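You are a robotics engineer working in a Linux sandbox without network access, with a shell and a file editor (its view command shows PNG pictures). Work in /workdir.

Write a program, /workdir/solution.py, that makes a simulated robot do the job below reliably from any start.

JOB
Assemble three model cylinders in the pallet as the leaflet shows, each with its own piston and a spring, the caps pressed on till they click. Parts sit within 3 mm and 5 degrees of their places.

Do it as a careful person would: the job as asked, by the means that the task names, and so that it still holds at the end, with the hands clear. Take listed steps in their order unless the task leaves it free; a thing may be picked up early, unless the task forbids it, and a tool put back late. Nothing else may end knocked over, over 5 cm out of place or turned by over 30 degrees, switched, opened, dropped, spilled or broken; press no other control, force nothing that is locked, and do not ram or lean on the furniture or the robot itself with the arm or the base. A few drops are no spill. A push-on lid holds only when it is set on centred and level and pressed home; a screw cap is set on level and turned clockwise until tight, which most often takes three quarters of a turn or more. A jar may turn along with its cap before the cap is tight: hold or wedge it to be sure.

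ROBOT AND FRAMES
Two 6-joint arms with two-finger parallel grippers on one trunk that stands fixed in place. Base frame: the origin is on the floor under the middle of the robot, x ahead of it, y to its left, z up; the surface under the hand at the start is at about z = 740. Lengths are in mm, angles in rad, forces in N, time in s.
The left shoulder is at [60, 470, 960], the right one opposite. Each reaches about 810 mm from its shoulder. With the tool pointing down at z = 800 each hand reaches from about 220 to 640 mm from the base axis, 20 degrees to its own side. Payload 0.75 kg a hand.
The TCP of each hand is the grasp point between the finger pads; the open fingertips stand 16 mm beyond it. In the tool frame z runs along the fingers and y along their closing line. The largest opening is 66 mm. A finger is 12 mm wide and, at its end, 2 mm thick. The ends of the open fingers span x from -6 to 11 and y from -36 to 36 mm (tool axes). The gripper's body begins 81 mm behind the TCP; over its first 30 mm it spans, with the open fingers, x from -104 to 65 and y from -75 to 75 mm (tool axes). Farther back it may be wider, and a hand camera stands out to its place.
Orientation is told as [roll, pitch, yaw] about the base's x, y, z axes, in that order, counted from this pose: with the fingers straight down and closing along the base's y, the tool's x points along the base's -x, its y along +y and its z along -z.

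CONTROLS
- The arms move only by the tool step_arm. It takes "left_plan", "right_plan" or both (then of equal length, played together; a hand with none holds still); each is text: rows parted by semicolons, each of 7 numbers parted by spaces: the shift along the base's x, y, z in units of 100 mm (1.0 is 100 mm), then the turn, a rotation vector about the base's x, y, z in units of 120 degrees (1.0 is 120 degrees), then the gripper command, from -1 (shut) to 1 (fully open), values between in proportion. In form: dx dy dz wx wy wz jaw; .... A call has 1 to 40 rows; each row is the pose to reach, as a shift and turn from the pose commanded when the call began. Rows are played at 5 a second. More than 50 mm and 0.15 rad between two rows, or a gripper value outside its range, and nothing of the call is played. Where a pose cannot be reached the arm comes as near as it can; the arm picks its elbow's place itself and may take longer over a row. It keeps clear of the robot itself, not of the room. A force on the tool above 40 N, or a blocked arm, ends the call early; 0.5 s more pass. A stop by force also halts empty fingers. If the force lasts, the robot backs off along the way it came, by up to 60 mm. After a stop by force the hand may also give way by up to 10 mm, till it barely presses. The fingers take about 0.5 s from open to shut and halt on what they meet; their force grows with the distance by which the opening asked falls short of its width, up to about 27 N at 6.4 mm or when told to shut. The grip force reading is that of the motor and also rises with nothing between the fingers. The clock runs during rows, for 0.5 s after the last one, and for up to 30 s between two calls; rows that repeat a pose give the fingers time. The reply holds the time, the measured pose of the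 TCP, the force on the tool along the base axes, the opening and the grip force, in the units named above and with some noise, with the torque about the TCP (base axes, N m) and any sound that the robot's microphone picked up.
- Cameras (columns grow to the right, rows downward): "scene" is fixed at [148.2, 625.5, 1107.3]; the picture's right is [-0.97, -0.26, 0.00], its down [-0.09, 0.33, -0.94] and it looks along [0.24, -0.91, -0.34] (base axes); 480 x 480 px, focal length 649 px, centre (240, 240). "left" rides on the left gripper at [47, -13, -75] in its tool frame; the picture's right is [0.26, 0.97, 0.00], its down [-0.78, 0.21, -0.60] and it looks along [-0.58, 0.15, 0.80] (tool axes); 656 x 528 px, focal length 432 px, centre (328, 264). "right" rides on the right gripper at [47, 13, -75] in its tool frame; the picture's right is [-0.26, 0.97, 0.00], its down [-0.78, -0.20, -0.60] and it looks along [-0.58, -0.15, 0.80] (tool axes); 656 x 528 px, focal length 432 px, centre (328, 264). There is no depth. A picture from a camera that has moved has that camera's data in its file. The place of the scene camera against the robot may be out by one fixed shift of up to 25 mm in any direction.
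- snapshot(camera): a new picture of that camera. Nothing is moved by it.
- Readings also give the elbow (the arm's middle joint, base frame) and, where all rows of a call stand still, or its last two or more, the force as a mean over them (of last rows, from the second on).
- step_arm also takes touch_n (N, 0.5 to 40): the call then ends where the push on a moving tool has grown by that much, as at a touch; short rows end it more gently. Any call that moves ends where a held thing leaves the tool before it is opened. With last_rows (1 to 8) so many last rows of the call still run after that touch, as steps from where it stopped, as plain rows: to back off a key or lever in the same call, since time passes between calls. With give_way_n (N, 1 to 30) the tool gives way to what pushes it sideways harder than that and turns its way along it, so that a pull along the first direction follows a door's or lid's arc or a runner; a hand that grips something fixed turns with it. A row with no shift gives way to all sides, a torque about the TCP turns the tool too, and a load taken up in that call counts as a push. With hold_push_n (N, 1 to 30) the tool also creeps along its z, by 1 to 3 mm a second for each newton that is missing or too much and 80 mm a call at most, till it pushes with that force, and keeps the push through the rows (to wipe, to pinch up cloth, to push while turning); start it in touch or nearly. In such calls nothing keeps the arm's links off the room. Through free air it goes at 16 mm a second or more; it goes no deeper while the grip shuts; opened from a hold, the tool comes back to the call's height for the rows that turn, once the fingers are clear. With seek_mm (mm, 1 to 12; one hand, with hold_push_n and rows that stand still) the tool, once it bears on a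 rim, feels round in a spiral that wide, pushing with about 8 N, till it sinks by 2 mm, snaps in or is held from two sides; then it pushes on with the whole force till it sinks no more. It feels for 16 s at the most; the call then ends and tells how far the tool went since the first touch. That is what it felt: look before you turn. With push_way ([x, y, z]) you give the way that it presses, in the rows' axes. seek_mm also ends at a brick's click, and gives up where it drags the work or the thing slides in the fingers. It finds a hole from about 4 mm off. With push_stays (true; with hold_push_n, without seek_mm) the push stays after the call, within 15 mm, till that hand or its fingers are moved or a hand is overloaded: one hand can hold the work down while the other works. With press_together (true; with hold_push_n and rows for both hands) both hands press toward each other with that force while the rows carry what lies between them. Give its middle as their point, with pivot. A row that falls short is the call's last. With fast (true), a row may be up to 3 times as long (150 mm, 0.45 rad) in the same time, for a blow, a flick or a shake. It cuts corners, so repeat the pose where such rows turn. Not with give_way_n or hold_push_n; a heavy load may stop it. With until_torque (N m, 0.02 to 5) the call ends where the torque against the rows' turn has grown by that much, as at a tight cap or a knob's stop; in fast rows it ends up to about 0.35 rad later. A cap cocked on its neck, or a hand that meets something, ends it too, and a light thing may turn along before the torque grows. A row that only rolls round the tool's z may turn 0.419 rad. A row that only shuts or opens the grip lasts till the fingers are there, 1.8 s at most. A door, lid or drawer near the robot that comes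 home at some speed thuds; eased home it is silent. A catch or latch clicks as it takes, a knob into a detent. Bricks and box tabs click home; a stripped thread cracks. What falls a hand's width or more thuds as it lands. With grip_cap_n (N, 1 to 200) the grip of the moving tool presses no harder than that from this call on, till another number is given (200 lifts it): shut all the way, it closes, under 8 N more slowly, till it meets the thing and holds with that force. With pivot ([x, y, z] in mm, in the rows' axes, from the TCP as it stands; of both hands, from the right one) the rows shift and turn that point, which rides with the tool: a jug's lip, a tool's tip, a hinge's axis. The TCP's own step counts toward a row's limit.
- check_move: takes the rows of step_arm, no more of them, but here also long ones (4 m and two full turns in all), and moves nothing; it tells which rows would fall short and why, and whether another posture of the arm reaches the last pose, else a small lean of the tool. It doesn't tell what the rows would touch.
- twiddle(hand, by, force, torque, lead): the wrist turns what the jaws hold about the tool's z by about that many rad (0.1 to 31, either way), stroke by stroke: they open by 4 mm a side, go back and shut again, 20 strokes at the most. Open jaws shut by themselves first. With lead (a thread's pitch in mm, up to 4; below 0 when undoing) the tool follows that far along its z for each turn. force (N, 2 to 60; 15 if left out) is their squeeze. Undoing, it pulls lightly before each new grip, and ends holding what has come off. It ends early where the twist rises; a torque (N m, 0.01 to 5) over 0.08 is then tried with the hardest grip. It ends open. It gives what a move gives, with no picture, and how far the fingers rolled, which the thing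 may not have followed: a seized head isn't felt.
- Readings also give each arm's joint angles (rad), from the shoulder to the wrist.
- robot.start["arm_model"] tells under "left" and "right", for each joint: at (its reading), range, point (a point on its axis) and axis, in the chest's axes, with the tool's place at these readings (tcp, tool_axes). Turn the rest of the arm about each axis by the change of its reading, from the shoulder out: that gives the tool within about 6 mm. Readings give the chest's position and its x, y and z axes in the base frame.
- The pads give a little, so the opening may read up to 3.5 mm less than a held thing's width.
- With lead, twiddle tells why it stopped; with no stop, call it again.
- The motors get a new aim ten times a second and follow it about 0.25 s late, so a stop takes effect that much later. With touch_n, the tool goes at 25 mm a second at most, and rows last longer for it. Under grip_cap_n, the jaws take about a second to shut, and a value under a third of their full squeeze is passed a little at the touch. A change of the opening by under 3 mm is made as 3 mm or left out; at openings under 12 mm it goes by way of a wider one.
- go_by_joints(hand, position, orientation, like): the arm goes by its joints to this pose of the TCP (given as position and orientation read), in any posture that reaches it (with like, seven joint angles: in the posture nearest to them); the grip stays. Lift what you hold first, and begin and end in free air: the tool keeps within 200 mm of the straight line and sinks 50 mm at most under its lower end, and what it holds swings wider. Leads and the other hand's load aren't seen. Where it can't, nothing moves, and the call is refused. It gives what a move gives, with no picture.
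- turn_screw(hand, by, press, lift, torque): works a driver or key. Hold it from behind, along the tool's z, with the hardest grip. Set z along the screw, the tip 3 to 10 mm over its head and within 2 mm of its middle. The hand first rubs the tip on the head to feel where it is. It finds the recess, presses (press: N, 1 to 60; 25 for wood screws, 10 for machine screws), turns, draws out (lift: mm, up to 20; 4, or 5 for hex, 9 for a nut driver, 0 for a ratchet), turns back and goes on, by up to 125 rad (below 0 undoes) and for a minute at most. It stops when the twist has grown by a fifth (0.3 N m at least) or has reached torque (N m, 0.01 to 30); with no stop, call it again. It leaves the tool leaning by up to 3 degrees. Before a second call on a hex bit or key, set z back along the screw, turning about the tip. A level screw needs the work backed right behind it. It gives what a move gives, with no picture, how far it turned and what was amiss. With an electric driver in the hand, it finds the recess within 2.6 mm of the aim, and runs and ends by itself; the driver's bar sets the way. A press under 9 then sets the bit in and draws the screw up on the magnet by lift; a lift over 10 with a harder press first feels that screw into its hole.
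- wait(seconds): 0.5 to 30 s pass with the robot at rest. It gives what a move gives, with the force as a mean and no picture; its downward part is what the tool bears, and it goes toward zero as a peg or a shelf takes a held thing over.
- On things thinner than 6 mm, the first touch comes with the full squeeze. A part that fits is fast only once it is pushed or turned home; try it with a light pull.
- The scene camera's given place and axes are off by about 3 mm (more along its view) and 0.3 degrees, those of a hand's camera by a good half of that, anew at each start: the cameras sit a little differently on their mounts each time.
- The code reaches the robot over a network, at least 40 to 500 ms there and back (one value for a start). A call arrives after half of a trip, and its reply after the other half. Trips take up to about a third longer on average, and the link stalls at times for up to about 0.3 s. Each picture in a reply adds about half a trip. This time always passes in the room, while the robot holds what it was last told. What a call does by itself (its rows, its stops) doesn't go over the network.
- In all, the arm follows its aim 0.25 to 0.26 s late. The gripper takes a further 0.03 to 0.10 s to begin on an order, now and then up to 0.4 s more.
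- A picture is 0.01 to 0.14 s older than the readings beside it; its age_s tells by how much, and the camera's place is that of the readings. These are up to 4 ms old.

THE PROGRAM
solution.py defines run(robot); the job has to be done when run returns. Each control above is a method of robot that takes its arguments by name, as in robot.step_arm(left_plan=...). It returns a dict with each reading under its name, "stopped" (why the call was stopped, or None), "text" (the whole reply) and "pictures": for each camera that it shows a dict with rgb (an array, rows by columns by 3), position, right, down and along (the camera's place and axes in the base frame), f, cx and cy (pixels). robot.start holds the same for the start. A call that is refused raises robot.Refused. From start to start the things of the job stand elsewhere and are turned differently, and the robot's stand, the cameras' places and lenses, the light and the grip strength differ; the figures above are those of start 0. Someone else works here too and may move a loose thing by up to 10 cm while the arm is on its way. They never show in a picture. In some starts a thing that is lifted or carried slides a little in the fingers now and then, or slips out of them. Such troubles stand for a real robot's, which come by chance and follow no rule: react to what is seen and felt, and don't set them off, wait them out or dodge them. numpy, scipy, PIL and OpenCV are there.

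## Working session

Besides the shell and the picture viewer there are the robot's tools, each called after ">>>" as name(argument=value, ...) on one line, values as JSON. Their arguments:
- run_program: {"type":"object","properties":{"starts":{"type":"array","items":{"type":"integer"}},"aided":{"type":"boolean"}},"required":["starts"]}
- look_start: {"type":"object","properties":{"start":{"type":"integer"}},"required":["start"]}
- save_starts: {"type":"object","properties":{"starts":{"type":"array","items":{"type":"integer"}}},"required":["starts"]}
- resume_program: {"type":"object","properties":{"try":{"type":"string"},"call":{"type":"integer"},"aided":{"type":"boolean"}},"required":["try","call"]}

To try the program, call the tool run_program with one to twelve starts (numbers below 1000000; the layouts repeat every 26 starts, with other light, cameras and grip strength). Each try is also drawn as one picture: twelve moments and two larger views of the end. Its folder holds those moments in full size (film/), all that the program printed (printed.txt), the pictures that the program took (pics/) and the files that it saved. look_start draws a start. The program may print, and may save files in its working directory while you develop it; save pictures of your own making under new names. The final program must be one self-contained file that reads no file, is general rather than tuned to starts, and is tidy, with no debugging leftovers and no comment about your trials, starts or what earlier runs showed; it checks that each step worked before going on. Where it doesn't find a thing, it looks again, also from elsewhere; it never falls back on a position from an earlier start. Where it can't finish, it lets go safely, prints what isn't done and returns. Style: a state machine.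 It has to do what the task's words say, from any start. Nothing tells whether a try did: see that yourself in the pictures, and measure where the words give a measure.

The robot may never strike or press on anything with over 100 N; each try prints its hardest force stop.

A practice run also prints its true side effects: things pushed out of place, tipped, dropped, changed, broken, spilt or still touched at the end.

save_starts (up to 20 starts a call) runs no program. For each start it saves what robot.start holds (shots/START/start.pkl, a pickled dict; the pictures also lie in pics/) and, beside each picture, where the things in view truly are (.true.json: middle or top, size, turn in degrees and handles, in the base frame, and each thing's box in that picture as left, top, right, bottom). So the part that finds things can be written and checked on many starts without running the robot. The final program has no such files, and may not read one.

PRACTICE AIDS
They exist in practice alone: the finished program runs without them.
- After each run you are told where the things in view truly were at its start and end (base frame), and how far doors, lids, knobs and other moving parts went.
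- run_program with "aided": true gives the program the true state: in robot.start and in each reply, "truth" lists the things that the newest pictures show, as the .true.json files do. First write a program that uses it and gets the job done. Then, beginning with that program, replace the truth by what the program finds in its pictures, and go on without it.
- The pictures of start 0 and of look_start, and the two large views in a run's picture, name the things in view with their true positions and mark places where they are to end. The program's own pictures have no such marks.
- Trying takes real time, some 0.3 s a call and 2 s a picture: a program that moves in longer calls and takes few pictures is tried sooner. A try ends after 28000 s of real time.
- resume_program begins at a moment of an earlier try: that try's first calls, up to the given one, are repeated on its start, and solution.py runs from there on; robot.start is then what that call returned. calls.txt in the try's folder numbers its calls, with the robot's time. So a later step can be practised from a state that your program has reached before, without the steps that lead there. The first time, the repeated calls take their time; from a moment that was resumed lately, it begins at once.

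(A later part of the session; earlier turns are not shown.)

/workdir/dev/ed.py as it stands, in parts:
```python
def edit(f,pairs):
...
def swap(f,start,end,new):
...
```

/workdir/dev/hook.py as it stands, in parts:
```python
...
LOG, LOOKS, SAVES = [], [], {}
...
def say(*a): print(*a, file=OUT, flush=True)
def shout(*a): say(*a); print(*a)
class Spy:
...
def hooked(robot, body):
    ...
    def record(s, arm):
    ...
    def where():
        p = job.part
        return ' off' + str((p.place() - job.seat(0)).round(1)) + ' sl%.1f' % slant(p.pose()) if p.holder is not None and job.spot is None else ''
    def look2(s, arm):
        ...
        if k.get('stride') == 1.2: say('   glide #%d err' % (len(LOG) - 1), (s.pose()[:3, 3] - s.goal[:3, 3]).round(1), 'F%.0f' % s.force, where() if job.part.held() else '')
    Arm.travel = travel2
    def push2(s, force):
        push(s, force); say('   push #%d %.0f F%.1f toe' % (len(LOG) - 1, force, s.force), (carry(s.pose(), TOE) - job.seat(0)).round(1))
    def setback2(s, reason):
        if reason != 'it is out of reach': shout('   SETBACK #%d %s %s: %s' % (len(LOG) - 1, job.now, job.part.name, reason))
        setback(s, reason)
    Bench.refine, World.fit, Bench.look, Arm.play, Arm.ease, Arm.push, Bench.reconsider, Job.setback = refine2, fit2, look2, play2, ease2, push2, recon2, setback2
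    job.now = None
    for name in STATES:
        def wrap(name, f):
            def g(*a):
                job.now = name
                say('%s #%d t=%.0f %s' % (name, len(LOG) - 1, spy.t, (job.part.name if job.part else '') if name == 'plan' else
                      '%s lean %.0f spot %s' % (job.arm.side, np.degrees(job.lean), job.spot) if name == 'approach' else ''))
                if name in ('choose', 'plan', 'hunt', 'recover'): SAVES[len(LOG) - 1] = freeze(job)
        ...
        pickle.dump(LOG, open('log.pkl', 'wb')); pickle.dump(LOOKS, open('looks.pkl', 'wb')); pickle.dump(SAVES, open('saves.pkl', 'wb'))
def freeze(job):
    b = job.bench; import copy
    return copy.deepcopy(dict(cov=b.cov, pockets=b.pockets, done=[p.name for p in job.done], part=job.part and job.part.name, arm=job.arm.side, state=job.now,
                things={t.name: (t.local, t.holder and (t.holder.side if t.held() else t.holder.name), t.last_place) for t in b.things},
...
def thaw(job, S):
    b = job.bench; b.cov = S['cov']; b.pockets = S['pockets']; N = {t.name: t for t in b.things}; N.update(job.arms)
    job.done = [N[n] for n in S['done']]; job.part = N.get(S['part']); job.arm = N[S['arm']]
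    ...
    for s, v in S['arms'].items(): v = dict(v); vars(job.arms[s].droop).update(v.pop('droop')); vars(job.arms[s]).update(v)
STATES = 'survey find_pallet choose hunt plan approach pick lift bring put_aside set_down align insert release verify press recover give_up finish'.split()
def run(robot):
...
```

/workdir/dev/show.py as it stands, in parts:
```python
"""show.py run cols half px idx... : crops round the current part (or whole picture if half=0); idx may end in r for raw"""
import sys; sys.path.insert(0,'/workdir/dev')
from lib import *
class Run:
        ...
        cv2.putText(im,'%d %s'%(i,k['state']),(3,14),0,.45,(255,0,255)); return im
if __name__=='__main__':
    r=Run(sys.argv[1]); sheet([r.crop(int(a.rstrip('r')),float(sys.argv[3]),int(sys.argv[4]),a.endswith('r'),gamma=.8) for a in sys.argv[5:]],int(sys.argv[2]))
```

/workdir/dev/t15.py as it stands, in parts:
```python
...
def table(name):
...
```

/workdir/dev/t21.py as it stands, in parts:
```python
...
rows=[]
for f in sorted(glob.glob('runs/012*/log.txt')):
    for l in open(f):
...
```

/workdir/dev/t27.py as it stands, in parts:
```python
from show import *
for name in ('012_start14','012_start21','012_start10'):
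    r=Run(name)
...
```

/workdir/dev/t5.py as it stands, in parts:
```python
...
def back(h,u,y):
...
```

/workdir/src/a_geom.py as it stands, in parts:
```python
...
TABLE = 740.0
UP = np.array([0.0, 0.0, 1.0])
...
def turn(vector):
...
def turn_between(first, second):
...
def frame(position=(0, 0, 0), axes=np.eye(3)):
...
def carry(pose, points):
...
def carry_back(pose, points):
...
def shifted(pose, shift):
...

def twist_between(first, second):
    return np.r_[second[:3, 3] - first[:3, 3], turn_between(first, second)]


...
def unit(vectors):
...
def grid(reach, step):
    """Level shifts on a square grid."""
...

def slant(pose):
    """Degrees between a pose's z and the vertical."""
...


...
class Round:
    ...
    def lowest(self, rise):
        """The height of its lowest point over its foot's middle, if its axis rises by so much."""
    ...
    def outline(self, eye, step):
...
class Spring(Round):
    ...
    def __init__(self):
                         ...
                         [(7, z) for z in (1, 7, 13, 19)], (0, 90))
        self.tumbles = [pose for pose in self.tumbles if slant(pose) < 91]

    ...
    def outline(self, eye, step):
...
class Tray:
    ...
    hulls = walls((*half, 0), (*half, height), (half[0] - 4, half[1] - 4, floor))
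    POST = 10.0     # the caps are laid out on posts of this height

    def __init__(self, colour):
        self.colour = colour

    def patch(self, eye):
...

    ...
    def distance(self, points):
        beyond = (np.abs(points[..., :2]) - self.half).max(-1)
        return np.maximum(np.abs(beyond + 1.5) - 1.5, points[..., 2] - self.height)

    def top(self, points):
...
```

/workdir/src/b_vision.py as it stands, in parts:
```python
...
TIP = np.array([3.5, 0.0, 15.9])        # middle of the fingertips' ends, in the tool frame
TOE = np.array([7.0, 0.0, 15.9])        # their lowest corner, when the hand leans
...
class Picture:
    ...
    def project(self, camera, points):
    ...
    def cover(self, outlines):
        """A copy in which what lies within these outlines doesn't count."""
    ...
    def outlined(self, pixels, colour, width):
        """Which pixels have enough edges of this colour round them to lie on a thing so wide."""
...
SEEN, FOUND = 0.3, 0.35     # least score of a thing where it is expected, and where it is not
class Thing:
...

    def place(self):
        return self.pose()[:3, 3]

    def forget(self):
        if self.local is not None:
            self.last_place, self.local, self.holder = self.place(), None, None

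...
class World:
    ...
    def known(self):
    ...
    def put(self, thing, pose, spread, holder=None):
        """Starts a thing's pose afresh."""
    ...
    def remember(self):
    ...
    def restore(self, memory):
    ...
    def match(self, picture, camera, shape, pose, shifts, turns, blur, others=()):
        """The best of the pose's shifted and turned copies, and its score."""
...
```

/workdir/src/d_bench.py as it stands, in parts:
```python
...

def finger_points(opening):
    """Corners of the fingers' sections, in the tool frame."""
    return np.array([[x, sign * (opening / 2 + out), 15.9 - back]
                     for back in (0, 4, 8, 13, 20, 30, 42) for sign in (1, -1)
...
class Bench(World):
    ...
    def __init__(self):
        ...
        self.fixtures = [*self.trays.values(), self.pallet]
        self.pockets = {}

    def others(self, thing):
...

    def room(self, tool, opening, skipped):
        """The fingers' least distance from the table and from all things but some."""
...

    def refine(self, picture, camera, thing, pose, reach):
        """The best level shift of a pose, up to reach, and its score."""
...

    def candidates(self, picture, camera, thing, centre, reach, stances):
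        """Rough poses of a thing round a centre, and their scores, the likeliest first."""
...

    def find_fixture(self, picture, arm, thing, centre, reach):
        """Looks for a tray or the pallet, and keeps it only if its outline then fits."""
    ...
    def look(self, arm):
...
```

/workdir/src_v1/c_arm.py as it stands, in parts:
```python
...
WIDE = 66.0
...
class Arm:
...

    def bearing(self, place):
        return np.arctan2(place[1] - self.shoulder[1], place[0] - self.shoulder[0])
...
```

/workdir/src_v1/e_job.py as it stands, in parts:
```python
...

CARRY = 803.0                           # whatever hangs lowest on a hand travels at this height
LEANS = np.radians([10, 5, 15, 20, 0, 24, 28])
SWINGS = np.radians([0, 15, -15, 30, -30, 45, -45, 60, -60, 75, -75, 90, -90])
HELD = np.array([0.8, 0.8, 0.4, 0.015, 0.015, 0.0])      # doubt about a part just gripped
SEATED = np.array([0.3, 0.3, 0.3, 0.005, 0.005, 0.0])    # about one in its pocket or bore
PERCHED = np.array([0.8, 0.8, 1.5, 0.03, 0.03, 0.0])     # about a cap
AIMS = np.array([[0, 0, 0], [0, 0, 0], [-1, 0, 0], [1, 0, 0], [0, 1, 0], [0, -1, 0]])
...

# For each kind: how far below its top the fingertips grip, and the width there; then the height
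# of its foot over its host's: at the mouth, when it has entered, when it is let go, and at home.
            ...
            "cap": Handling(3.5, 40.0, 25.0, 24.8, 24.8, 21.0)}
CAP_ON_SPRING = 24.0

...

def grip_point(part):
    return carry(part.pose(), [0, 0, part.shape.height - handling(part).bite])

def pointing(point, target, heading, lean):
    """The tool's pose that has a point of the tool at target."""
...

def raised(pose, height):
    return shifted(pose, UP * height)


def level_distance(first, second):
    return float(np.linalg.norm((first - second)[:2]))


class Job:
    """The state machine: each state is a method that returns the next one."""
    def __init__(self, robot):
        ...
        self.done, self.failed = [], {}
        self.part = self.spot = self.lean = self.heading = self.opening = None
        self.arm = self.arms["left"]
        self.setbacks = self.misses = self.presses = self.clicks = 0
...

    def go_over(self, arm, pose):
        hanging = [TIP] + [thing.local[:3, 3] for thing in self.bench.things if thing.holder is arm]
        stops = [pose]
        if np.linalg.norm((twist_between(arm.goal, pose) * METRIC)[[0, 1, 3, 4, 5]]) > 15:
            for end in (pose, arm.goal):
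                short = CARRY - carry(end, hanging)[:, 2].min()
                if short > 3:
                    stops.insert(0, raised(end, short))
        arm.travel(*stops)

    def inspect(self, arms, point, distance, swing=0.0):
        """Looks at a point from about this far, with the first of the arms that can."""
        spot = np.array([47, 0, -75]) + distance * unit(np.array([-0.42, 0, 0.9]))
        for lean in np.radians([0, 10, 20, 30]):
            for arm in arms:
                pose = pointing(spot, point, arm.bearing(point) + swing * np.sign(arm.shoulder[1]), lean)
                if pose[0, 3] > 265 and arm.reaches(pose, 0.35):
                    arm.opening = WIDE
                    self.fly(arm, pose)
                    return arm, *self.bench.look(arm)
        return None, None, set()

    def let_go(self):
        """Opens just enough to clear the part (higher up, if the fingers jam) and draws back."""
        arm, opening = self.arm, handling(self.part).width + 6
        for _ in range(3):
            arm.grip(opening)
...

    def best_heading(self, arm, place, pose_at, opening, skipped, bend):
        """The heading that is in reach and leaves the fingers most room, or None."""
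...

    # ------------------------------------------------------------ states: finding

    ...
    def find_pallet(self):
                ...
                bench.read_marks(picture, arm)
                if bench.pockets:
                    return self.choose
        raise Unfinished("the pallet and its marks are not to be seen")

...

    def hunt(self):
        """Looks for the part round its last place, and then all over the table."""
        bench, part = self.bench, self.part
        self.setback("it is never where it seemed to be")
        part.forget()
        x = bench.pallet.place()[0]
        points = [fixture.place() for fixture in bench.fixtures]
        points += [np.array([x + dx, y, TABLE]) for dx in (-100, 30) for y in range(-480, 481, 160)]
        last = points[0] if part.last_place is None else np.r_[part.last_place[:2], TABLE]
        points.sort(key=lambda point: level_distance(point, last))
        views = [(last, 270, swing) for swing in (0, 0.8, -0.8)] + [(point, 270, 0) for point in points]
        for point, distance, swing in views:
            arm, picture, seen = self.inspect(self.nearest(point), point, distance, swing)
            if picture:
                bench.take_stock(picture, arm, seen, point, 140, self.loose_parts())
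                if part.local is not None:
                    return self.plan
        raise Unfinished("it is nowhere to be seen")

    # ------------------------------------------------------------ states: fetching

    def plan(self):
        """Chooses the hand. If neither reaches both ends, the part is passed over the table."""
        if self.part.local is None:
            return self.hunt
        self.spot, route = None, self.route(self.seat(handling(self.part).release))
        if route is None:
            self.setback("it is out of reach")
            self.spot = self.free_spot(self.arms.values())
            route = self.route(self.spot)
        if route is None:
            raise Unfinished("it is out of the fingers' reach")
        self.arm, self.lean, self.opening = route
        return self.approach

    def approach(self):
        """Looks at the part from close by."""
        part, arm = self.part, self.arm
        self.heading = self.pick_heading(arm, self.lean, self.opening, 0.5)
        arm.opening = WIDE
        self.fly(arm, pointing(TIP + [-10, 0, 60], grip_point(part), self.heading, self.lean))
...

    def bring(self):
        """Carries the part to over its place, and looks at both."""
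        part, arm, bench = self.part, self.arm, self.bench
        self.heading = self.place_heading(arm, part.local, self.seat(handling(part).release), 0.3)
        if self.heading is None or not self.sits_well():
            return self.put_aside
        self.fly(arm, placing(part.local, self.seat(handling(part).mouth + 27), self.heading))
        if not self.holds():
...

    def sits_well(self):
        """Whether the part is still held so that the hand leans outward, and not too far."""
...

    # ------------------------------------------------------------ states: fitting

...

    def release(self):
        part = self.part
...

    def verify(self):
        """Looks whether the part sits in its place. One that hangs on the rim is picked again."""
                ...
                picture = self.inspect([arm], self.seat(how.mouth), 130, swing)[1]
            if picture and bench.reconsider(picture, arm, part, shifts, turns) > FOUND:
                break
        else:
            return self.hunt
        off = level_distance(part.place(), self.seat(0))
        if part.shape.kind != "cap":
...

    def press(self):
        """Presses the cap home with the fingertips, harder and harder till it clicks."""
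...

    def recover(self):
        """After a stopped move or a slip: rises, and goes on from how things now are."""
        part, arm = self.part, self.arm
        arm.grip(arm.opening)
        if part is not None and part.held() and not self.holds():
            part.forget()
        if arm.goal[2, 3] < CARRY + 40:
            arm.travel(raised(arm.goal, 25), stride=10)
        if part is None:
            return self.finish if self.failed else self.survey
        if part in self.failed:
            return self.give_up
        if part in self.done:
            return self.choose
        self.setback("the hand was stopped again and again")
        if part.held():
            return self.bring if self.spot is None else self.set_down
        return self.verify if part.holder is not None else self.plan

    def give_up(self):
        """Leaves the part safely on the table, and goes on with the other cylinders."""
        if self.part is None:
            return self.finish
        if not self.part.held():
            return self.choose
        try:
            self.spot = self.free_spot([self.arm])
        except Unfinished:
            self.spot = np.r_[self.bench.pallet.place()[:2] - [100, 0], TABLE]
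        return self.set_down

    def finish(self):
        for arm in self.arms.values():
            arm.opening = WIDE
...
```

```bash
cd /workdir && python3 - <<'E'
import sys; sys.path.insert(0,'dev')
from ed import *
# ---- shapes
edit('a_geom.py',[
('if slant(pose) < 91]','if slant(pose) < 50 or abs(slant(pose) - 90) < 1]'),
('''    POST = 10.0     # the caps are laid out on posts of this height

    def __init__(self, colour):
        self.colour = colour
''','''    POST = 10.0     # the caps are laid out on posts of this height, the springs on low pins

    def __init__(self, colour):
        self.colour = colour
        self.posts = [(x, y, radius, self.floor + height) for y in (-55, 0, 55) if colour == "green"
                      for x, radius, height in ((33, 12, self.POST), (33, 4, 14), (-33, 6, 4))]
'''),
('''        return np.maximum(np.abs(beyond + 1.5) - 1.5, points[..., 2] - self.height)
''','''        return np.min([np.maximum(np.abs(beyond + 1.5) - 1.5, points[..., 2] - self.height)]
                      + [np.maximum(np.hypot(points[..., 0] - x, points[..., 1] - y) - radius, points[..., 2] - top)
                         for x, y, radius, top in self.posts], axis=0)
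'''),
('''def slant(pose):''','''def level_distance(first, second):
    return float(np.linalg.norm((first - second)[:2]))


def slant(pose):'''),
('''def twist_between(first''','''def raised(pose, height):
    return shifted(pose, UP * height)


def twist_between(first'''),
])
edit('b_vision.py',[('''    def place(self):
        return self.pose()[:3, 3]
''','''    def place(self):
        return self.pose()[:3, 3]

    def middle(self):
        return carry(self.pose(), self.shape.middle)
'''),('self.last_place, self.local, self.holder = self.place(), None, None','self.last_place, self.local, self.holder = self.middle(), None, None')])
# ---- bench
edit('d_bench.py',[
('''

def finger_points(''','''HAND = np.array([[x, y, z] for x in np.linspace(-104, 65, 9) for y in np.linspace(-75, 75, 7) for z in (-81, -111)]
                + [[x, y, -200] for x in (-45, 45) for y in (-45, 45)])


def finger_points('''),
('''        self.pockets = {}
''','''        self.pockets, self.centre = {}, None
'''),
])
swap('d_bench.py','    def room(','    def refine(','''    def surroundings(self, points):
        """The distance from the robot's stand, and from where the leaflet and other things may be."""
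        x, y, z = (points - self.centre).T
        return min(np.maximum(points[:, 0] - 195, z - 125).min(),
                   np.maximum(65 + 0.57 * z - 0.82 * x, np.abs(y) - 250).min(),
                   np.max([z - 90, 385 - np.abs(y), -x], axis=0).min())

    def room(self, tool, opening, skipped):
        """The hand's least distance from the table and from all things but some."""
        fingers, hand = carry(tool, finger_points(opening)), carry(tool, HAND)
        low = hand[hand[:, 2] < TABLE + 65]
        points, spare = np.r_[fingers, low], np.r_[np.zeros(len(fingers)), np.full(len(low), 7)]
        return min([fingers[:, 2].min() - TABLE + 4, hand[:, 2].min() - TABLE - 7, self.surroundings(hand)]
                   + [(thing.shape.distance(carry_back(thing.pose(), points)) - spare).min()
                      for thing in self.known() if thing not in skipped])

    def free_spots(self, part):
        """Places on the table and in the trays where the part can be stood."""
        spots = self.centre - [70, 0, 0] + grid(340, 10)
        spots = spots[(spots[:, 0] > max(290, self.centre[0] - 200)) & (spots[:, 0] < self.centre[0] + 40)]
        spots[:, 2] = self.ground(spots)
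        spots = spots[self.vacant(spots, part, part.shape.radius + 25)]
        for fixture in self.fixtures:
            spots = spots[fixture.shape.distance(carry_back(fixture.pose(), spots - 20 * UP)) > part.shape.radius + 12]
        return spots

''')
swap('d_bench.py','    def candidates(','    def find_fixture(','''    def candidates(self, picture, camera, thing, centre, reach, stances, floor=None):
        """Rough poses of a thing round a centre, and their scores, the likeliest first."""
        shape, found = thing.shape, []
        small = isinstance(shape, Round)
        tile, turns = 40 if small else 120, np.outer(shape.yaws, UP)
        for middle in np.r_[centre[:2], floor or TABLE] + grid(reach + tile / 2, tile):
            if self.in_view(picture, camera, shape, frame(middle)) < 0.25:
                continue
            step = (2.5 if small else 4.0) * np.linalg.norm(middle - camera[:3, 3]) / picture.f
            spots = middle + grid(tile / 2 + step, step)
            if small and floor is None:
                spots[:, 2] = self.ground(spots)
                pixels = picture.project(camera, spots + shape.middle)[0]
                spots = spots[self.vacant(spots, thing, 2.0)
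                              & picture.outlined(pixels, shape.colour, 6 * shape.radius / step)]
            for stance in stances if len(spots) else ():
                found.append(self.match(picture, camera, shape, stance, spots, turns, 2.5 if small else 3.5))
        return sorted(found, key=lambda candidate: -candidate[1])

    def find_part(self, picture, arm, part, centre, reach):
        """Looks for a part that stands upright."""
        camera = arm.camera()
        found = [self.refine(picture, camera, part, pose, 2.5)
                 for pose, _ in self.candidates(picture, camera, part, centre, reach, part.shape.stances)[:4]]
        pose, score = max(found, key=lambda candidate: candidate[1], default=(None, 0))
        if score > FOUND:
            self.put(part, pose, STANDING)
            self.fit(picture, arm, {part: pose})

    def lay(self, picture, arm, part, pose, floor):
        """Fits a part that lies on the ground, or about on some floor, from a rough pose.

        Returns how much of the picture's edges it then explains, and how well it fits.
        """
        shape, camera = part.shape, arm.camera()
        rests = floor is None and abs(slant(pose) - shape.rests).min() < 0.1
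        spread = LEANING if not rests else STANDING if slant(pose) < 0.1 else LYING
        for span in (7.0, 4.0):
            if floor is None:
                middle = carry(pose, [shape.middle])
                over = pose[2, 3] + shape.lowest(pose[2, 2]) - self.ground(middle)[0]
                if spread is STANDING:
                    over = min((over - stance[2, 3] for stance in shape.stances), key=abs)
                sight = middle[0] - camera[:3, 3]
                pose = shifted(pose, -over * sight / sight[2])
            self.put(part, pose, spread)
            agreed = self.fit(picture, arm, {part: pose}, span).get(part, 0)
            pose = part.pose()
        quality = self.refine(picture, camera, part, pose, 0.1)[1] * np.sqrt(agreed)
        quality *= 1.0 if rests or floor else 0.8
        curve = self.outline(picture, camera, shape, pose, self.others(part), 3.0)
        free = picture.pick(picture.free, picture.project(camera, carry(pose, curve[:, :3]))[0])
        return (quality - 0.2) * (np.abs(curve[:, 6]) @ free), quality

    def find_fallen(self, picture, arm, part, centre, reach, floor=None, least=0.28):
        """Looks for a part that may lie in any way, but not where it was twice sought in vain."""
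        camera, before, tried = arm.camera(), self.remember(), []
        if floor is None:
            picture = picture.cover([picture.project(camera, carry(other.pose(), hull))[0]
                                     for other in self.others(part) for hull in other.shape.hulls
                                     if self.in_view(picture, camera, other.shape, other.pose()) > 0])
        most, best = 0.0, before
        for pose, _ in self.candidates(picture, camera, part, centre, reach, part.shape.tumbles, floor)[:250]:
            middle = carry(pose, part.shape.middle)
            near = [other for other in tried if np.linalg.norm(other[:3, 3] - pose[:3, 3]) < 25]
            if (len(tried) < 36 and len(near) < 18 and self.surroundings(middle[None]) > -15
                    and sum(level_distance(middle, place) < 10 for place in part.refuted) < 2
                    and all(np.linalg.norm((other - pose)[:3, 2:] * [20, 1]) > 5 for other in near)):
                tried.append(pose)
                evidence, quality = self.lay(picture, arm, part, pose, floor)
                if evidence > most and quality > least:
                    most, best = evidence, self.remember()
                self.restore(before)
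        self.restore(best)
        return best is not before

''')
E
python3 - <<'E'
import sys; sys.path.insert(0,'/workdir/dev')
from ed import *
swap('e_job.py','CARRY = ','HELD = ','''CARRY = 803.0                           # whatever hangs lowest on a hand travels at this height
# Leans of the fingers against a part's axis: those with which it can be fitted, and all others.
LEANS = list(np.radians([10, 5, 15, 20, 0, 24, 28]))
STEEP = sorted(np.radians([*range(-175, 0, 5), *range(35, 181, 5)]), key=lambda lean: abs(lean - 0.13))
SWINGS = np.radians(np.arange(-90, 91, 15))
''')
swap('e_job.py','# For each kind','CAP_ON_SPRING','''# For each kind: how far below its top the fingertips grip, the width there, and from what slant
# (degrees) it rocks back upright; then the height of its foot over its host's: at the mouth,
# when it has entered, when it is let go, and at home.
Handling = namedtuple("Handling", "bite width rocks mouth entered release home")
HANDLING = {"body": Handling(12.0, 40.0, 40, 24.0, 22.0, 13.5, 15.0),
            "piston": Handling(7.0, 8.0, 32, 21.0, 18.8, 14.5, 2.0),
            "spring": Handling(6.0, 15.8, 20, 21.0, 18.8, 13.5, 5.0),
            "cap": Handling(3.5, 40.0, 68, 25.0, 24.8, 24.8, 21.0)}
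''')
swap('e_job.py','def grip_point(','def pointing(','')
swap('e_job.py','def raised(','class Job:','''def lean_in(held):
    """The fingers' lean against the axis of a part that is held so."""
    return np.arctan2(-held[0, 2], -held[2, 2])


''')
edit('e_job.py',[('''        self.part = self.spot = self.lean = self.heading = self.opening = None
''','''        self.part = self.lean = self.spin = self.heading = self.opening = None
        self.takers = None      # if the part is to be put down: the arms that must then reach it
''')])
swap('e_job.py','    def go_over(','    def let_go(','''    def go_over(self, arm, pose):
        hanging = np.vstack([TIP, HAND] + [carry(thing.local, hull) for thing in self.bench.things
                                           if thing.holder is arm for hull in thing.shape.hulls])
        stops = [pose]
        if np.linalg.norm((twist_between(arm.goal, pose) * METRIC)[[0, 1, 3, 4, 5]]) > 15:
            first, last = (raised(end, max(0, CARRY - carry(end, hanging)[:, 2].min())) for end in (arm.goal, pose))
            stops = [first] * (first[2, 3] > arm.goal[2, 3] + 3) + arm.detour(first, last)
            stops += [last] * (last[2, 3] > pose[2, 3] + 3) + [pose]
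        arm.travel(*stops)

    def inspect(self, arms, point, distance, swing=0.0):
        """Looks at a point from about this far, with the first of the arms that can."""
        spot = np.array([47, 0, -75]) + distance * unit(np.array([-0.42, 0, 0.9]))
        for lean in np.radians([0, 10, 20, 30]):
            for arm in arms:
                pose = pointing(spot, point, arm.bearing(point) + swing * np.sign(arm.shoulder[1]), lean)
                if (pose[0, 3] > 265 and arm.reaches(pose, 0.35)
                        and (distance > 200 or self.bench.room(pose, WIDE, []) > 4)):
                    arm.opening = WIDE
                    self.fly(arm, pose)
                    return arm, *self.bench.look(arm)
        return None, None, set()

''')
edit('c_arm.py',[('''    def bearing(self, place):''','''    def detour(self, first, last):
        """A pose to pass on a wide turn, so that the wrist goes round the way that it can."""
        if np.linalg.norm(turn_between(first, last)) < 2.0:
            return []
        halfway = (self.q + self.solve(last, self.home, self.truly)) / 2
        return [frame((first + last)[:3, 3] / 2, self.truly(halfway)[0][:3, :3])]

    def bearing(self, place):''')])
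swap('e_job.py','    def best_heading(','    # ------------------------------------------------------------ states: finding','''    def easiest(self, arm, poses, opening, skipped, bend, margin=1.0):
        """The key of the pose that is in reach and leaves the hand most room, or None."""
        options = []
        for key, pose in poses.items():
            heading = np.arctan2(-pose[0, 1], pose[1, 1])
            swing = (heading - arm.bearing(pose[:3, 3]) + np.pi) % (2 * np.pi) - np.pi
            if abs(swing) < 1.75 and pose[0, 3] > 245 and slant(pose) > 125:
                room = self.bench.room(pose, opening, skipped)
                if room > margin:
                    options.append((abs(swing) + 0.2 * abs(heading) + 3 * abs(pose[2, 1])
                                    + 0.06 * max(0, 6 - room) ** 2, key))
        return next((key for _, key in sorted(options)
                     if arm.reaches(poses[key], bend) and arm.reaches(raised(poses[key], 50), bend)), None)

    def gripping(self, spin, lean):
        """The tool's pose that grips the part, and how far it had to rise to clear the ground.

        Spin and lean count in the part's frame, as if it stood upright.
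        """
        part, how = self.part, handling(self.part)
        pad = TIP - [0, 0, 1.0 if abs(lean) < 0.55 else 3.0]
        pose = part.pose() @ pointing(pad, UP * (part.shape.height - how.bite + 1), spin, lean)
        corners = carry(pose, [TIP + [x, y * (how.width / 2 + 5), 0] for x in (-3.5, 3.5) for y in (-1, 1)])
        rise = max(0.0, self.bench.ground(part.middle()[None])[0] + 0.7 - corners[:, 2].min())
        return raised(pose, rise), rise

    def pick_spin(self, arm, lean, opening, bend, margin):
        pose = self.part.pose()
        ahead = (unit((pose[:3, 3] - arm.shoulder) * [1, 1, 0]) + 20 * UP * (slant(pose) > 3)) @ pose[:3, :3]
        grips = {spin: self.gripping(spin, lean)
                 for spin in np.arctan2(ahead[1], ahead[0]) + np.radians(np.arange(0, 360, 15))}
        return self.easiest(arm, {spin: tool for spin, (tool, rise) in grips.items() if rise < 3},
                            opening, [self.part], bend, margin)

    def place_heading(self, arm, held, bend):
        foot = self.seat(handling(self.part).release)
        return self.easiest(arm, {heading: placing(held, foot, heading) for heading in arm.bearing(foot) + SWINGS},
                            handling(self.part).width + 6, [self.part, self.hosts[self.part]], bend)

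    def route(self, leans, margin, fitting):
        """An arm, lean and opening with which the part can be picked, and fitted if that is asked."""
        part = self.part
        for opening in handling(part).width + np.array([12, 6]):
            for lean in leans:
                held = np.linalg.inv(self.gripping(0, lean)[0]) @ part.pose()
                for arm in self.nearest(part.place()):
                    if (self.pick_spin(arm, lean, opening, 0.5, margin) is not None
                            and (not fitting or self.place_heading(arm, held, 0.6) is not None)):
                        return arm, lean, opening
        return None

    def setting_down(self):
        """The tool's pose that leaves the held part on a free place, as upright and low as can be."""
        part, arm, bench, how = self.part, self.arm, self.bench, handling(self.part)
        spots, leans, options = bench.free_spots(part), [], []
        stretch = np.max([np.linalg.norm(spots - taker.shoulder, axis=1) for taker in self.takers], axis=0)
        chosen = []
        for index in np.argsort(stretch):
            if len(chosen) < 14 and all(level_distance(spots[index], spots[other]) > 35 for other in chosen):
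                chosen.append(index)
        for lean in [lean_in(part.local), *np.radians(np.arange(-85, 86, 5))]:
            tool = pointing(carry(part.local, part.shape.middle), np.zeros(3), 0, lean)
            pose = tool @ part.local
            tool = raised(tool, -pose[2, 3] - part.shape.lowest(pose[2, 2]))
            fall = max(0, 10 - carry(tool, HAND)[:, 2].min(), 1 - carry(tool, [TIP, TOE])[:, 2].min())
            tilt = slant(pose) / how.rocks
            leans.append((fall / 25 + 2 * tilt + 8 * np.clip(tilt - 1, 0, 0.4), lean, raised(tool, fall)))
        for cost, lean, tool in sorted(leans, key=lambda option: option[:2])[:6]:
            for index in chosen:
                for swing in SWINGS:
                    pose = frame(spots[index], turn(UP * (arm.bearing(spots[index]) + swing))) @ tool
                    options += [(cost + stretch[index] / 100 + 0.3 * abs(swing) + rise / 12, raised(pose, rise))
                                for rise in (0, 14, 32)]
        for _, pose in sorted(options, key=lambda option: option[0]):
            if bench.room(pose, how.width + 6, [part]) > 2 and arm.reaches(pose, 0.45):
                return pose
        raise Unfinished("there is no free place to put it down")

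''')
edit('e_job.py',[('''                if bench.pockets:
''','''                if bench.pockets:
                    bench.centre = bench.pallet.place().copy()
''')])
swap('e_job.py','    def hunt(','    def bring(','''    def hunt(self):
        """Looks for the part round its last place, and then all over the table."""
        bench, part = self.bench, self.part
        self.setback("it is never where it seemed to be")
        part.forget()
        points = [fixture.place() for fixture in bench.fixtures]
        points += [bench.centre + [x, y, 0] for x in (-130, 20) for y in range(-480, 481, 160)]
        last = points[0] if part.last_place is None else np.r_[part.last_place[:2], TABLE]
        points.sort(key=lambda point: level_distance(point, last))
        views = [(last, swing) for swing in (0, 0.8, -0.8)] + [(point, swing) for swing in (0, 0.8) for point in points]
        others = [other for other in self.loose_parts() if other is not part]
        for point, swing in views:
            arm, picture, seen = self.inspect(self.nearest(point), point, 250, swing)
            if picture:
                bench.take_stock(picture, arm, seen, point, 140, others)
                if bench.find_fallen(picture, arm, part, point, 110):
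                    return self.examine
        raise Unfinished("it is nowhere to be seen")

    def examine(self):
        """Looks from close by at how a part lies that may have fallen."""
        bench, part = self.bench, self.part
        part.forget()
        point = part.last_place
        for distance, swing in ((165, 0.3), (165, -0.6), (210, 0.9)):
            arm, picture, _ = self.inspect(self.nearest(point), point, distance, swing)
            if picture and bench.find_fallen(picture, arm, part, point, 20):
                return self.plan
        part.refuted += [point, point]
        return self.hunt

    # ------------------------------------------------------------ states: fetching

    def plan(self):
        """Chooses the grip. A part that can't be fitted with any is first stood on the table."""
        if self.part.local is None:
            return self.hunt
        self.takers, route = None, self.route(LEANS, 1.0, True)
        if route is None:
            self.setback("it is out of reach")
            route = self.route(LEANS + STEEP, 1.0, False) or self.route(LEANS + STEEP, -2.5, False)
            if route is None:
                raise Unfinished("it is out of the fingers' reach")
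            self.takers = list(self.arms.values()) if route[1] in LEANS else [route[0]]
        self.arm, self.lean, self.opening = route
        return self.approach

    def find_grip(self, bend):
        for margin in (1.0, -2.5):
            self.spin = self.pick_spin(self.arm, self.lean, self.opening, bend, margin)
            if self.spin is not None:
                return True
        return False

    def approach(self):
        """Looks at the part from where the hand will come in."""
        part, arm, bench = self.part, self.arm, self.bench
        self.find_grip(0.5)
        grip = self.gripping(self.spin, self.lean)[0]
        view = shifted(grip, grip[:3, :3] @ [10, 0, -60])
        arm.opening = WIDE
        self.fly(arm, raised(view, max(0, CARRY - 10 - carry(view, TIP)[2])))
        picture, seen = bench.look(arm)
        if part not in seen and not bench.find_fallen(picture, arm, part, part.middle(), 10, least=0.4):
            part.refuted.append(part.middle())
            return self.hunt
        if self.find_grip(0.35):
            return self.pick
        self.setback("it is out of the fingers' reach")
        return self.plan

    def pick(self):
        """Grips the part across its axis."""
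        part, arm, bench = self.part, self.arm, self.bench
        arm.opening = self.opening
        grip = self.gripping(self.spin, self.lean)[0]
        top = part.place()[2] - part.shape.lowest(-part.pose()[2, 2])
        way = unit(UP - grip[2, 1] * grip[:3, 1])
        above = shifted(grip, way * (top + 9 - carry(grip, TIP)[2]) / way[2])
        self.go_over(arm, above)
        arm.settle(above)
        if part not in bench.look(arm)[1] and not self.setbacks:
            return self.hunt
        grip = self.gripping(self.spin, self.lean)[0]
        arm.ease(grip, 1.3)
        for _ in range(2):
            if np.linalg.norm(arm.pose()[:3, 3] - grip[:3, 3]) > 1.0:
                arm.settle(grip, 1.4)
        arm.grip(0)
        if not self.holds():
            part.refuted.append(part.middle())
            self.let_go(self.opening if arm.gap < self.opening - 6 else WIDE)
            return self.hunt
        held = np.linalg.inv(arm.pose()) @ part.pose()
        held[1, 3] -= carry(held, UP * (part.shape.height - handling(part).bite))[1]
        bench.put(part, arm.pose() @ held, HELD, arm)
        part.refuted = []
        return self.lift

    def lift(self):
        arm = self.arm
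        arm.travel(raised(arm.goal, 25), stride=10)
        if not self.holds():
            return self.recover
        self.sees_held(self.bench.look(arm)[0])
        return self.set_down if self.takers else self.bring

''')
edit('e_job.py',[
('''        self.heading = self.place_heading(arm, part.local, self.seat(handling(part).release), 0.3)
        if self.heading is None or not self.sits_well():
            return self.put_aside
        self.fly(''','''        if not self.can_fit():
            return self.put_aside
        self.fly('''),
('''        self.heading = self.place_heading(arm, part.local, self.seat(handling(part).release), 0.3)
        if self.heading is None or not self.sits_well():
            return self.put_aside
        hover''','''        if not self.can_fit():
            return self.put_aside
        hover'''),
('''    def let_go(self):
        """Opens just enough to clear the part (higher up, if the fingers jam) and draws back."""
        arm, opening = self.arm, handling(self.part).width + 6
''','''    def let_go(self, opening=None):
        """Opens just enough to clear the part (higher up, if the fingers jam) and draws back."""
        arm, opening = self.arm, opening or handling(self.part).width + 6
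'''),
])
swap('e_job.py','    def sits_well(','    # ------------------------------------------------------------ states: fitting','''    def can_fit(self):
        """Whether the part, as it now sits in the fingers, can be put in its place."""
        self.heading = self.place_heading(self.arm, self.part.local, 0.3)
        return self.heading is not None and -5 < np.degrees(lean_in(self.part.local)) < 36

    def put_aside(self):
        """A part that sits badly in the fingers is put down, to be gripped anew."""
        self.setback("it would not stay straight in the fingers")
        self.takers = [self.arm]
        return self.set_down

    def set_down(self):
        """Stands the part on a free place, or lets it rock upright there."""
        part, arm, bench = self.part, self.arm, self.bench
        self.fly(arm, raised(self.setting_down(), 25))
        self.sees_held(bench.look(arm)[0])
        pose = self.setting_down()
        self.go_over(arm, raised(pose, 8))
        arm.settle(raised(pose, 8))
        if not self.holds():
            return self.recover
        arm.ease(raised(pose, -1), 1.3)
        ground = bench.ground(part.middle()[None])[0]
        stands = slant(part.pose()) < 6 and part.place()[2] < ground + 4
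        bench.put(part, frame(np.r_[part.middle()[:2], ground]), STANDING / [15, 15, 1, 1, 1, 1])
        self.let_go()
        bench.look(arm)
        return self.choose if part in self.failed else self.plan if stands else self.examine

''')
edit('e_job.py',[
('''            if picture and bench.reconsider(picture, arm, part, shifts, turns) > FOUND:
                break
        else:
            return self.hunt
''','''            if picture and bench.reconsider(picture, arm, part, shifts, turns) > FOUND:
                break
        else:
            return self.probe
'''),
('''    def press(self):''','''    def probe(self):
        """Looks whether the part lies askew on its place."""
        part, mouth = self.part, self.seat(handling(self.part).mouth)
        self.setback("it would not sit in its place")
        part.forget()
        for swing in (0.0, 0.7):
            arm, picture, _ = self.inspect([self.arm], mouth, 150, swing)
            if picture and self.bench.find_fallen(picture, arm, part, mouth, 10, mouth[2] - 1, 0.4):
                return self.plan
        return self.hunt

    def press(self):'''),
])
swap('e_job.py','    def recover(','    def finish(','''    def recover(self):
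        """After a stopped move or a slip: rises, and goes on from how things now are."""
        part, arm = self.part, self.arm
        arm.grip(arm.opening)
        if part is not None and part.held() and not self.holds():
            if level_distance(part.place(), self.seat(0)) < 20:
                self.seat_part()
            else:
                part.forget()
        if arm.goal[2, 3] < CARRY + 40:
            arm.travel(raised(arm.goal, 25), stride=10)
        if part is None:
            return self.finish if self.failed else self.survey
        if part in self.failed:
            return self.give_up
        if part in self.done:
            return self.choose
        self.setback("the hand was stopped again and again")
        if part.held():
            return self.set_down if self.takers else self.bring
        arm.grip(WIDE)
        return self.verify if part.holder is not None else self.plan

    def give_up(self):
        """Leaves the part safely on the table, and goes on with the other cylinders."""
        if self.part is None:
            return self.finish
        if not self.part.held():
            return self.choose
        self.takers = [self.arm]
        return self.set_down

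''')
swap('e_job.py','    def release(self):','    def verify(','''    def seat_part(self):
        """Takes it that the part has come to rest in its place, till a look tells better."""
        part, self.clicks = self.part, self.arm.clicks
        if part.shape.kind == "cap":
            self.bench.put(part, frame(self.seat(CAP_ON_SPRING)), PERCHED, self.hosts[part])
        else:
            self.bench.put(part, frame(self.seat(handling(part).home)), SEATED, self.hosts[part])

    def release(self):
        self.seat_part()
        self.let_go()
        return self.verify

''')
edit('/workdir/dev/hook.py',[('p.holder is not None and job.spot is None','p.holder is not None and not job.takers'),
("'%s lean %.0f spot %s' % (job.arm.side, np.degrees(job.lean), job.spot)","'%s lean %.0f open %.0f aside %s sl%.0f' % (job.arm.side, np.degrees(job.lean), job.opening, job.takers and len(job.takers), slant(job.part.pose()))"),
("choose hunt plan","choose hunt examine probe plan"),
("b.cov, pockets=b.pockets,","b.cov, pockets=b.pockets, centre=b.centre,"),("b.pockets = S['pockets'];","b.pockets = S['pockets']; b.centre = S.get('centre', S['things']['pallet'][0][:3, 3].copy());"),
("    Arm.travel = travel2\n","""    Arm.travel = travel2
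    fallen = Bench.find_fallen
    def fallen2(s, picture, arm, part, *a, **k):
        t0 = time.process_time(); n = len(LOOKS); r = fallen(s, picture, arm, part, *a, **k); del LOOKS[n:]; record(s, arm)
        T = [(t['centre'], t['tilt']) for t in LOG[LOOKS[-1]['i']][2].get('truth', []) if part.shape.kind in t['name'] and (t['tilt'] > 3 or r and level_distance(np.array(t['centre']), part.middle()) < 20)]
        shout('   FALLEN #%d %s %.0fs' % (len(LOG) - 1, job.now, time.process_time() - t0), r and (part.middle().round().tolist(), round(slant(part.pose()))), T)
        return r
    Bench.find_fallen = fallen2
    down = Job.setting_down
    def down2(s):
        t0 = time.process_time(); r = down(s); p = r @ s.part.local
        say('   down %.1fs lam %.0f tool %.0f head %.0f tilt %.0f at' % (time.process_time() - t0, np.degrees(lean_in(s.part.local)), 180 - slant(r), np.degrees(np.arctan2(-r[0, 1], r[1, 1])), slant(p)), p[:3, 3].round(), 'low %.0f' % (p[2, 3] + s.part.shape.lowest(p[2, 2]))); return r
    Job.setting_down = down2
""")])
E
cat > dev/t29.py <<'E'
"""offline planning from saved states"""
from show import *
src=open('/workdir/dev/hook.py').read(); exec(src[src.index('def freeze'):src.index('STATES =')])
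class R: pass
def load(name,i=None):
    r=Run(name); rob=R(); rob.start=r.L[0][2]; job=Job(rob); S=pickle.load(open(r.dir+'/saves.pkl','rb')); return r,job,S
if __name__=='__main__':
  for name in ('012_start10','012_start14','012_start21','010_start5'):
    r,job,S=load(name); print(name); log=open(r.dir+'/log.txt').read().split('\n')
    for l in log:
        if l.startswith('approach'):
            i=int(l.split()[1][1:]); thaw(job,S[i]); job.setbacks=0; t0=time.time()
            if 556<i and name=='012_start10': break
            job.plan(); job.find_grip(.5); g=job.gripping(job.spin,job.lean)[0]; txt=''
            if job.takers:
                job.bench.put(job.part,job.arm.pose()@np.linalg.inv(g)@job.part.pose(),HELD,job.arm); p=job.setting_down()@job.part.local; txt=p[:3,3].round(),round(slant(p))
            new='%s lean %.0f'%(job.arm.side,np.degrees(job.lean)); old=' '.join(l.split()[3:])
            if not old.startswith(new) or job.takers or 'None' not in old: print('  ',job.part.name,'|',old,'|',new,txt,'%.1fs'%(time.time()-t0))
E
python3 dev/t29.py
```

```text
012_start10
   silver body | left lean 10 spot [295.69 0. 740. ] | left lean 10 (array([296.,   1., 740.]), 0) 1.3s
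   piston of the silver cylinder | left lean 10 spot [295.92 0. 740. ] | left lean 10 (array([296.,   1., 740.]), 0) 1.8s
012_start14
   black body | left lean 15 spot None | left lean 20  0.7s
   silver body | left lean 10 spot [294.24 0. 740. ] | left lean 10 (array([294.,   1., 740.]), 0) 1.5s
   piston of the silver cylinder | left lean 10 spot [293.15 0. 740. ] | left lean 10 (array([293.,   1., 740.]), 0) 1.9s
   piston of the silver cylinder | left lean 10 spot [293.35 0. 740. ] | left lean 10 (array([293.,   0., 740.]), 0) 1.5s
012_start21
   black body | left lean 10 spot [295.38 -30. 740. ] | left lean 10 (array([295., -28., 740.]), 0) 1.5s
010_start5
```

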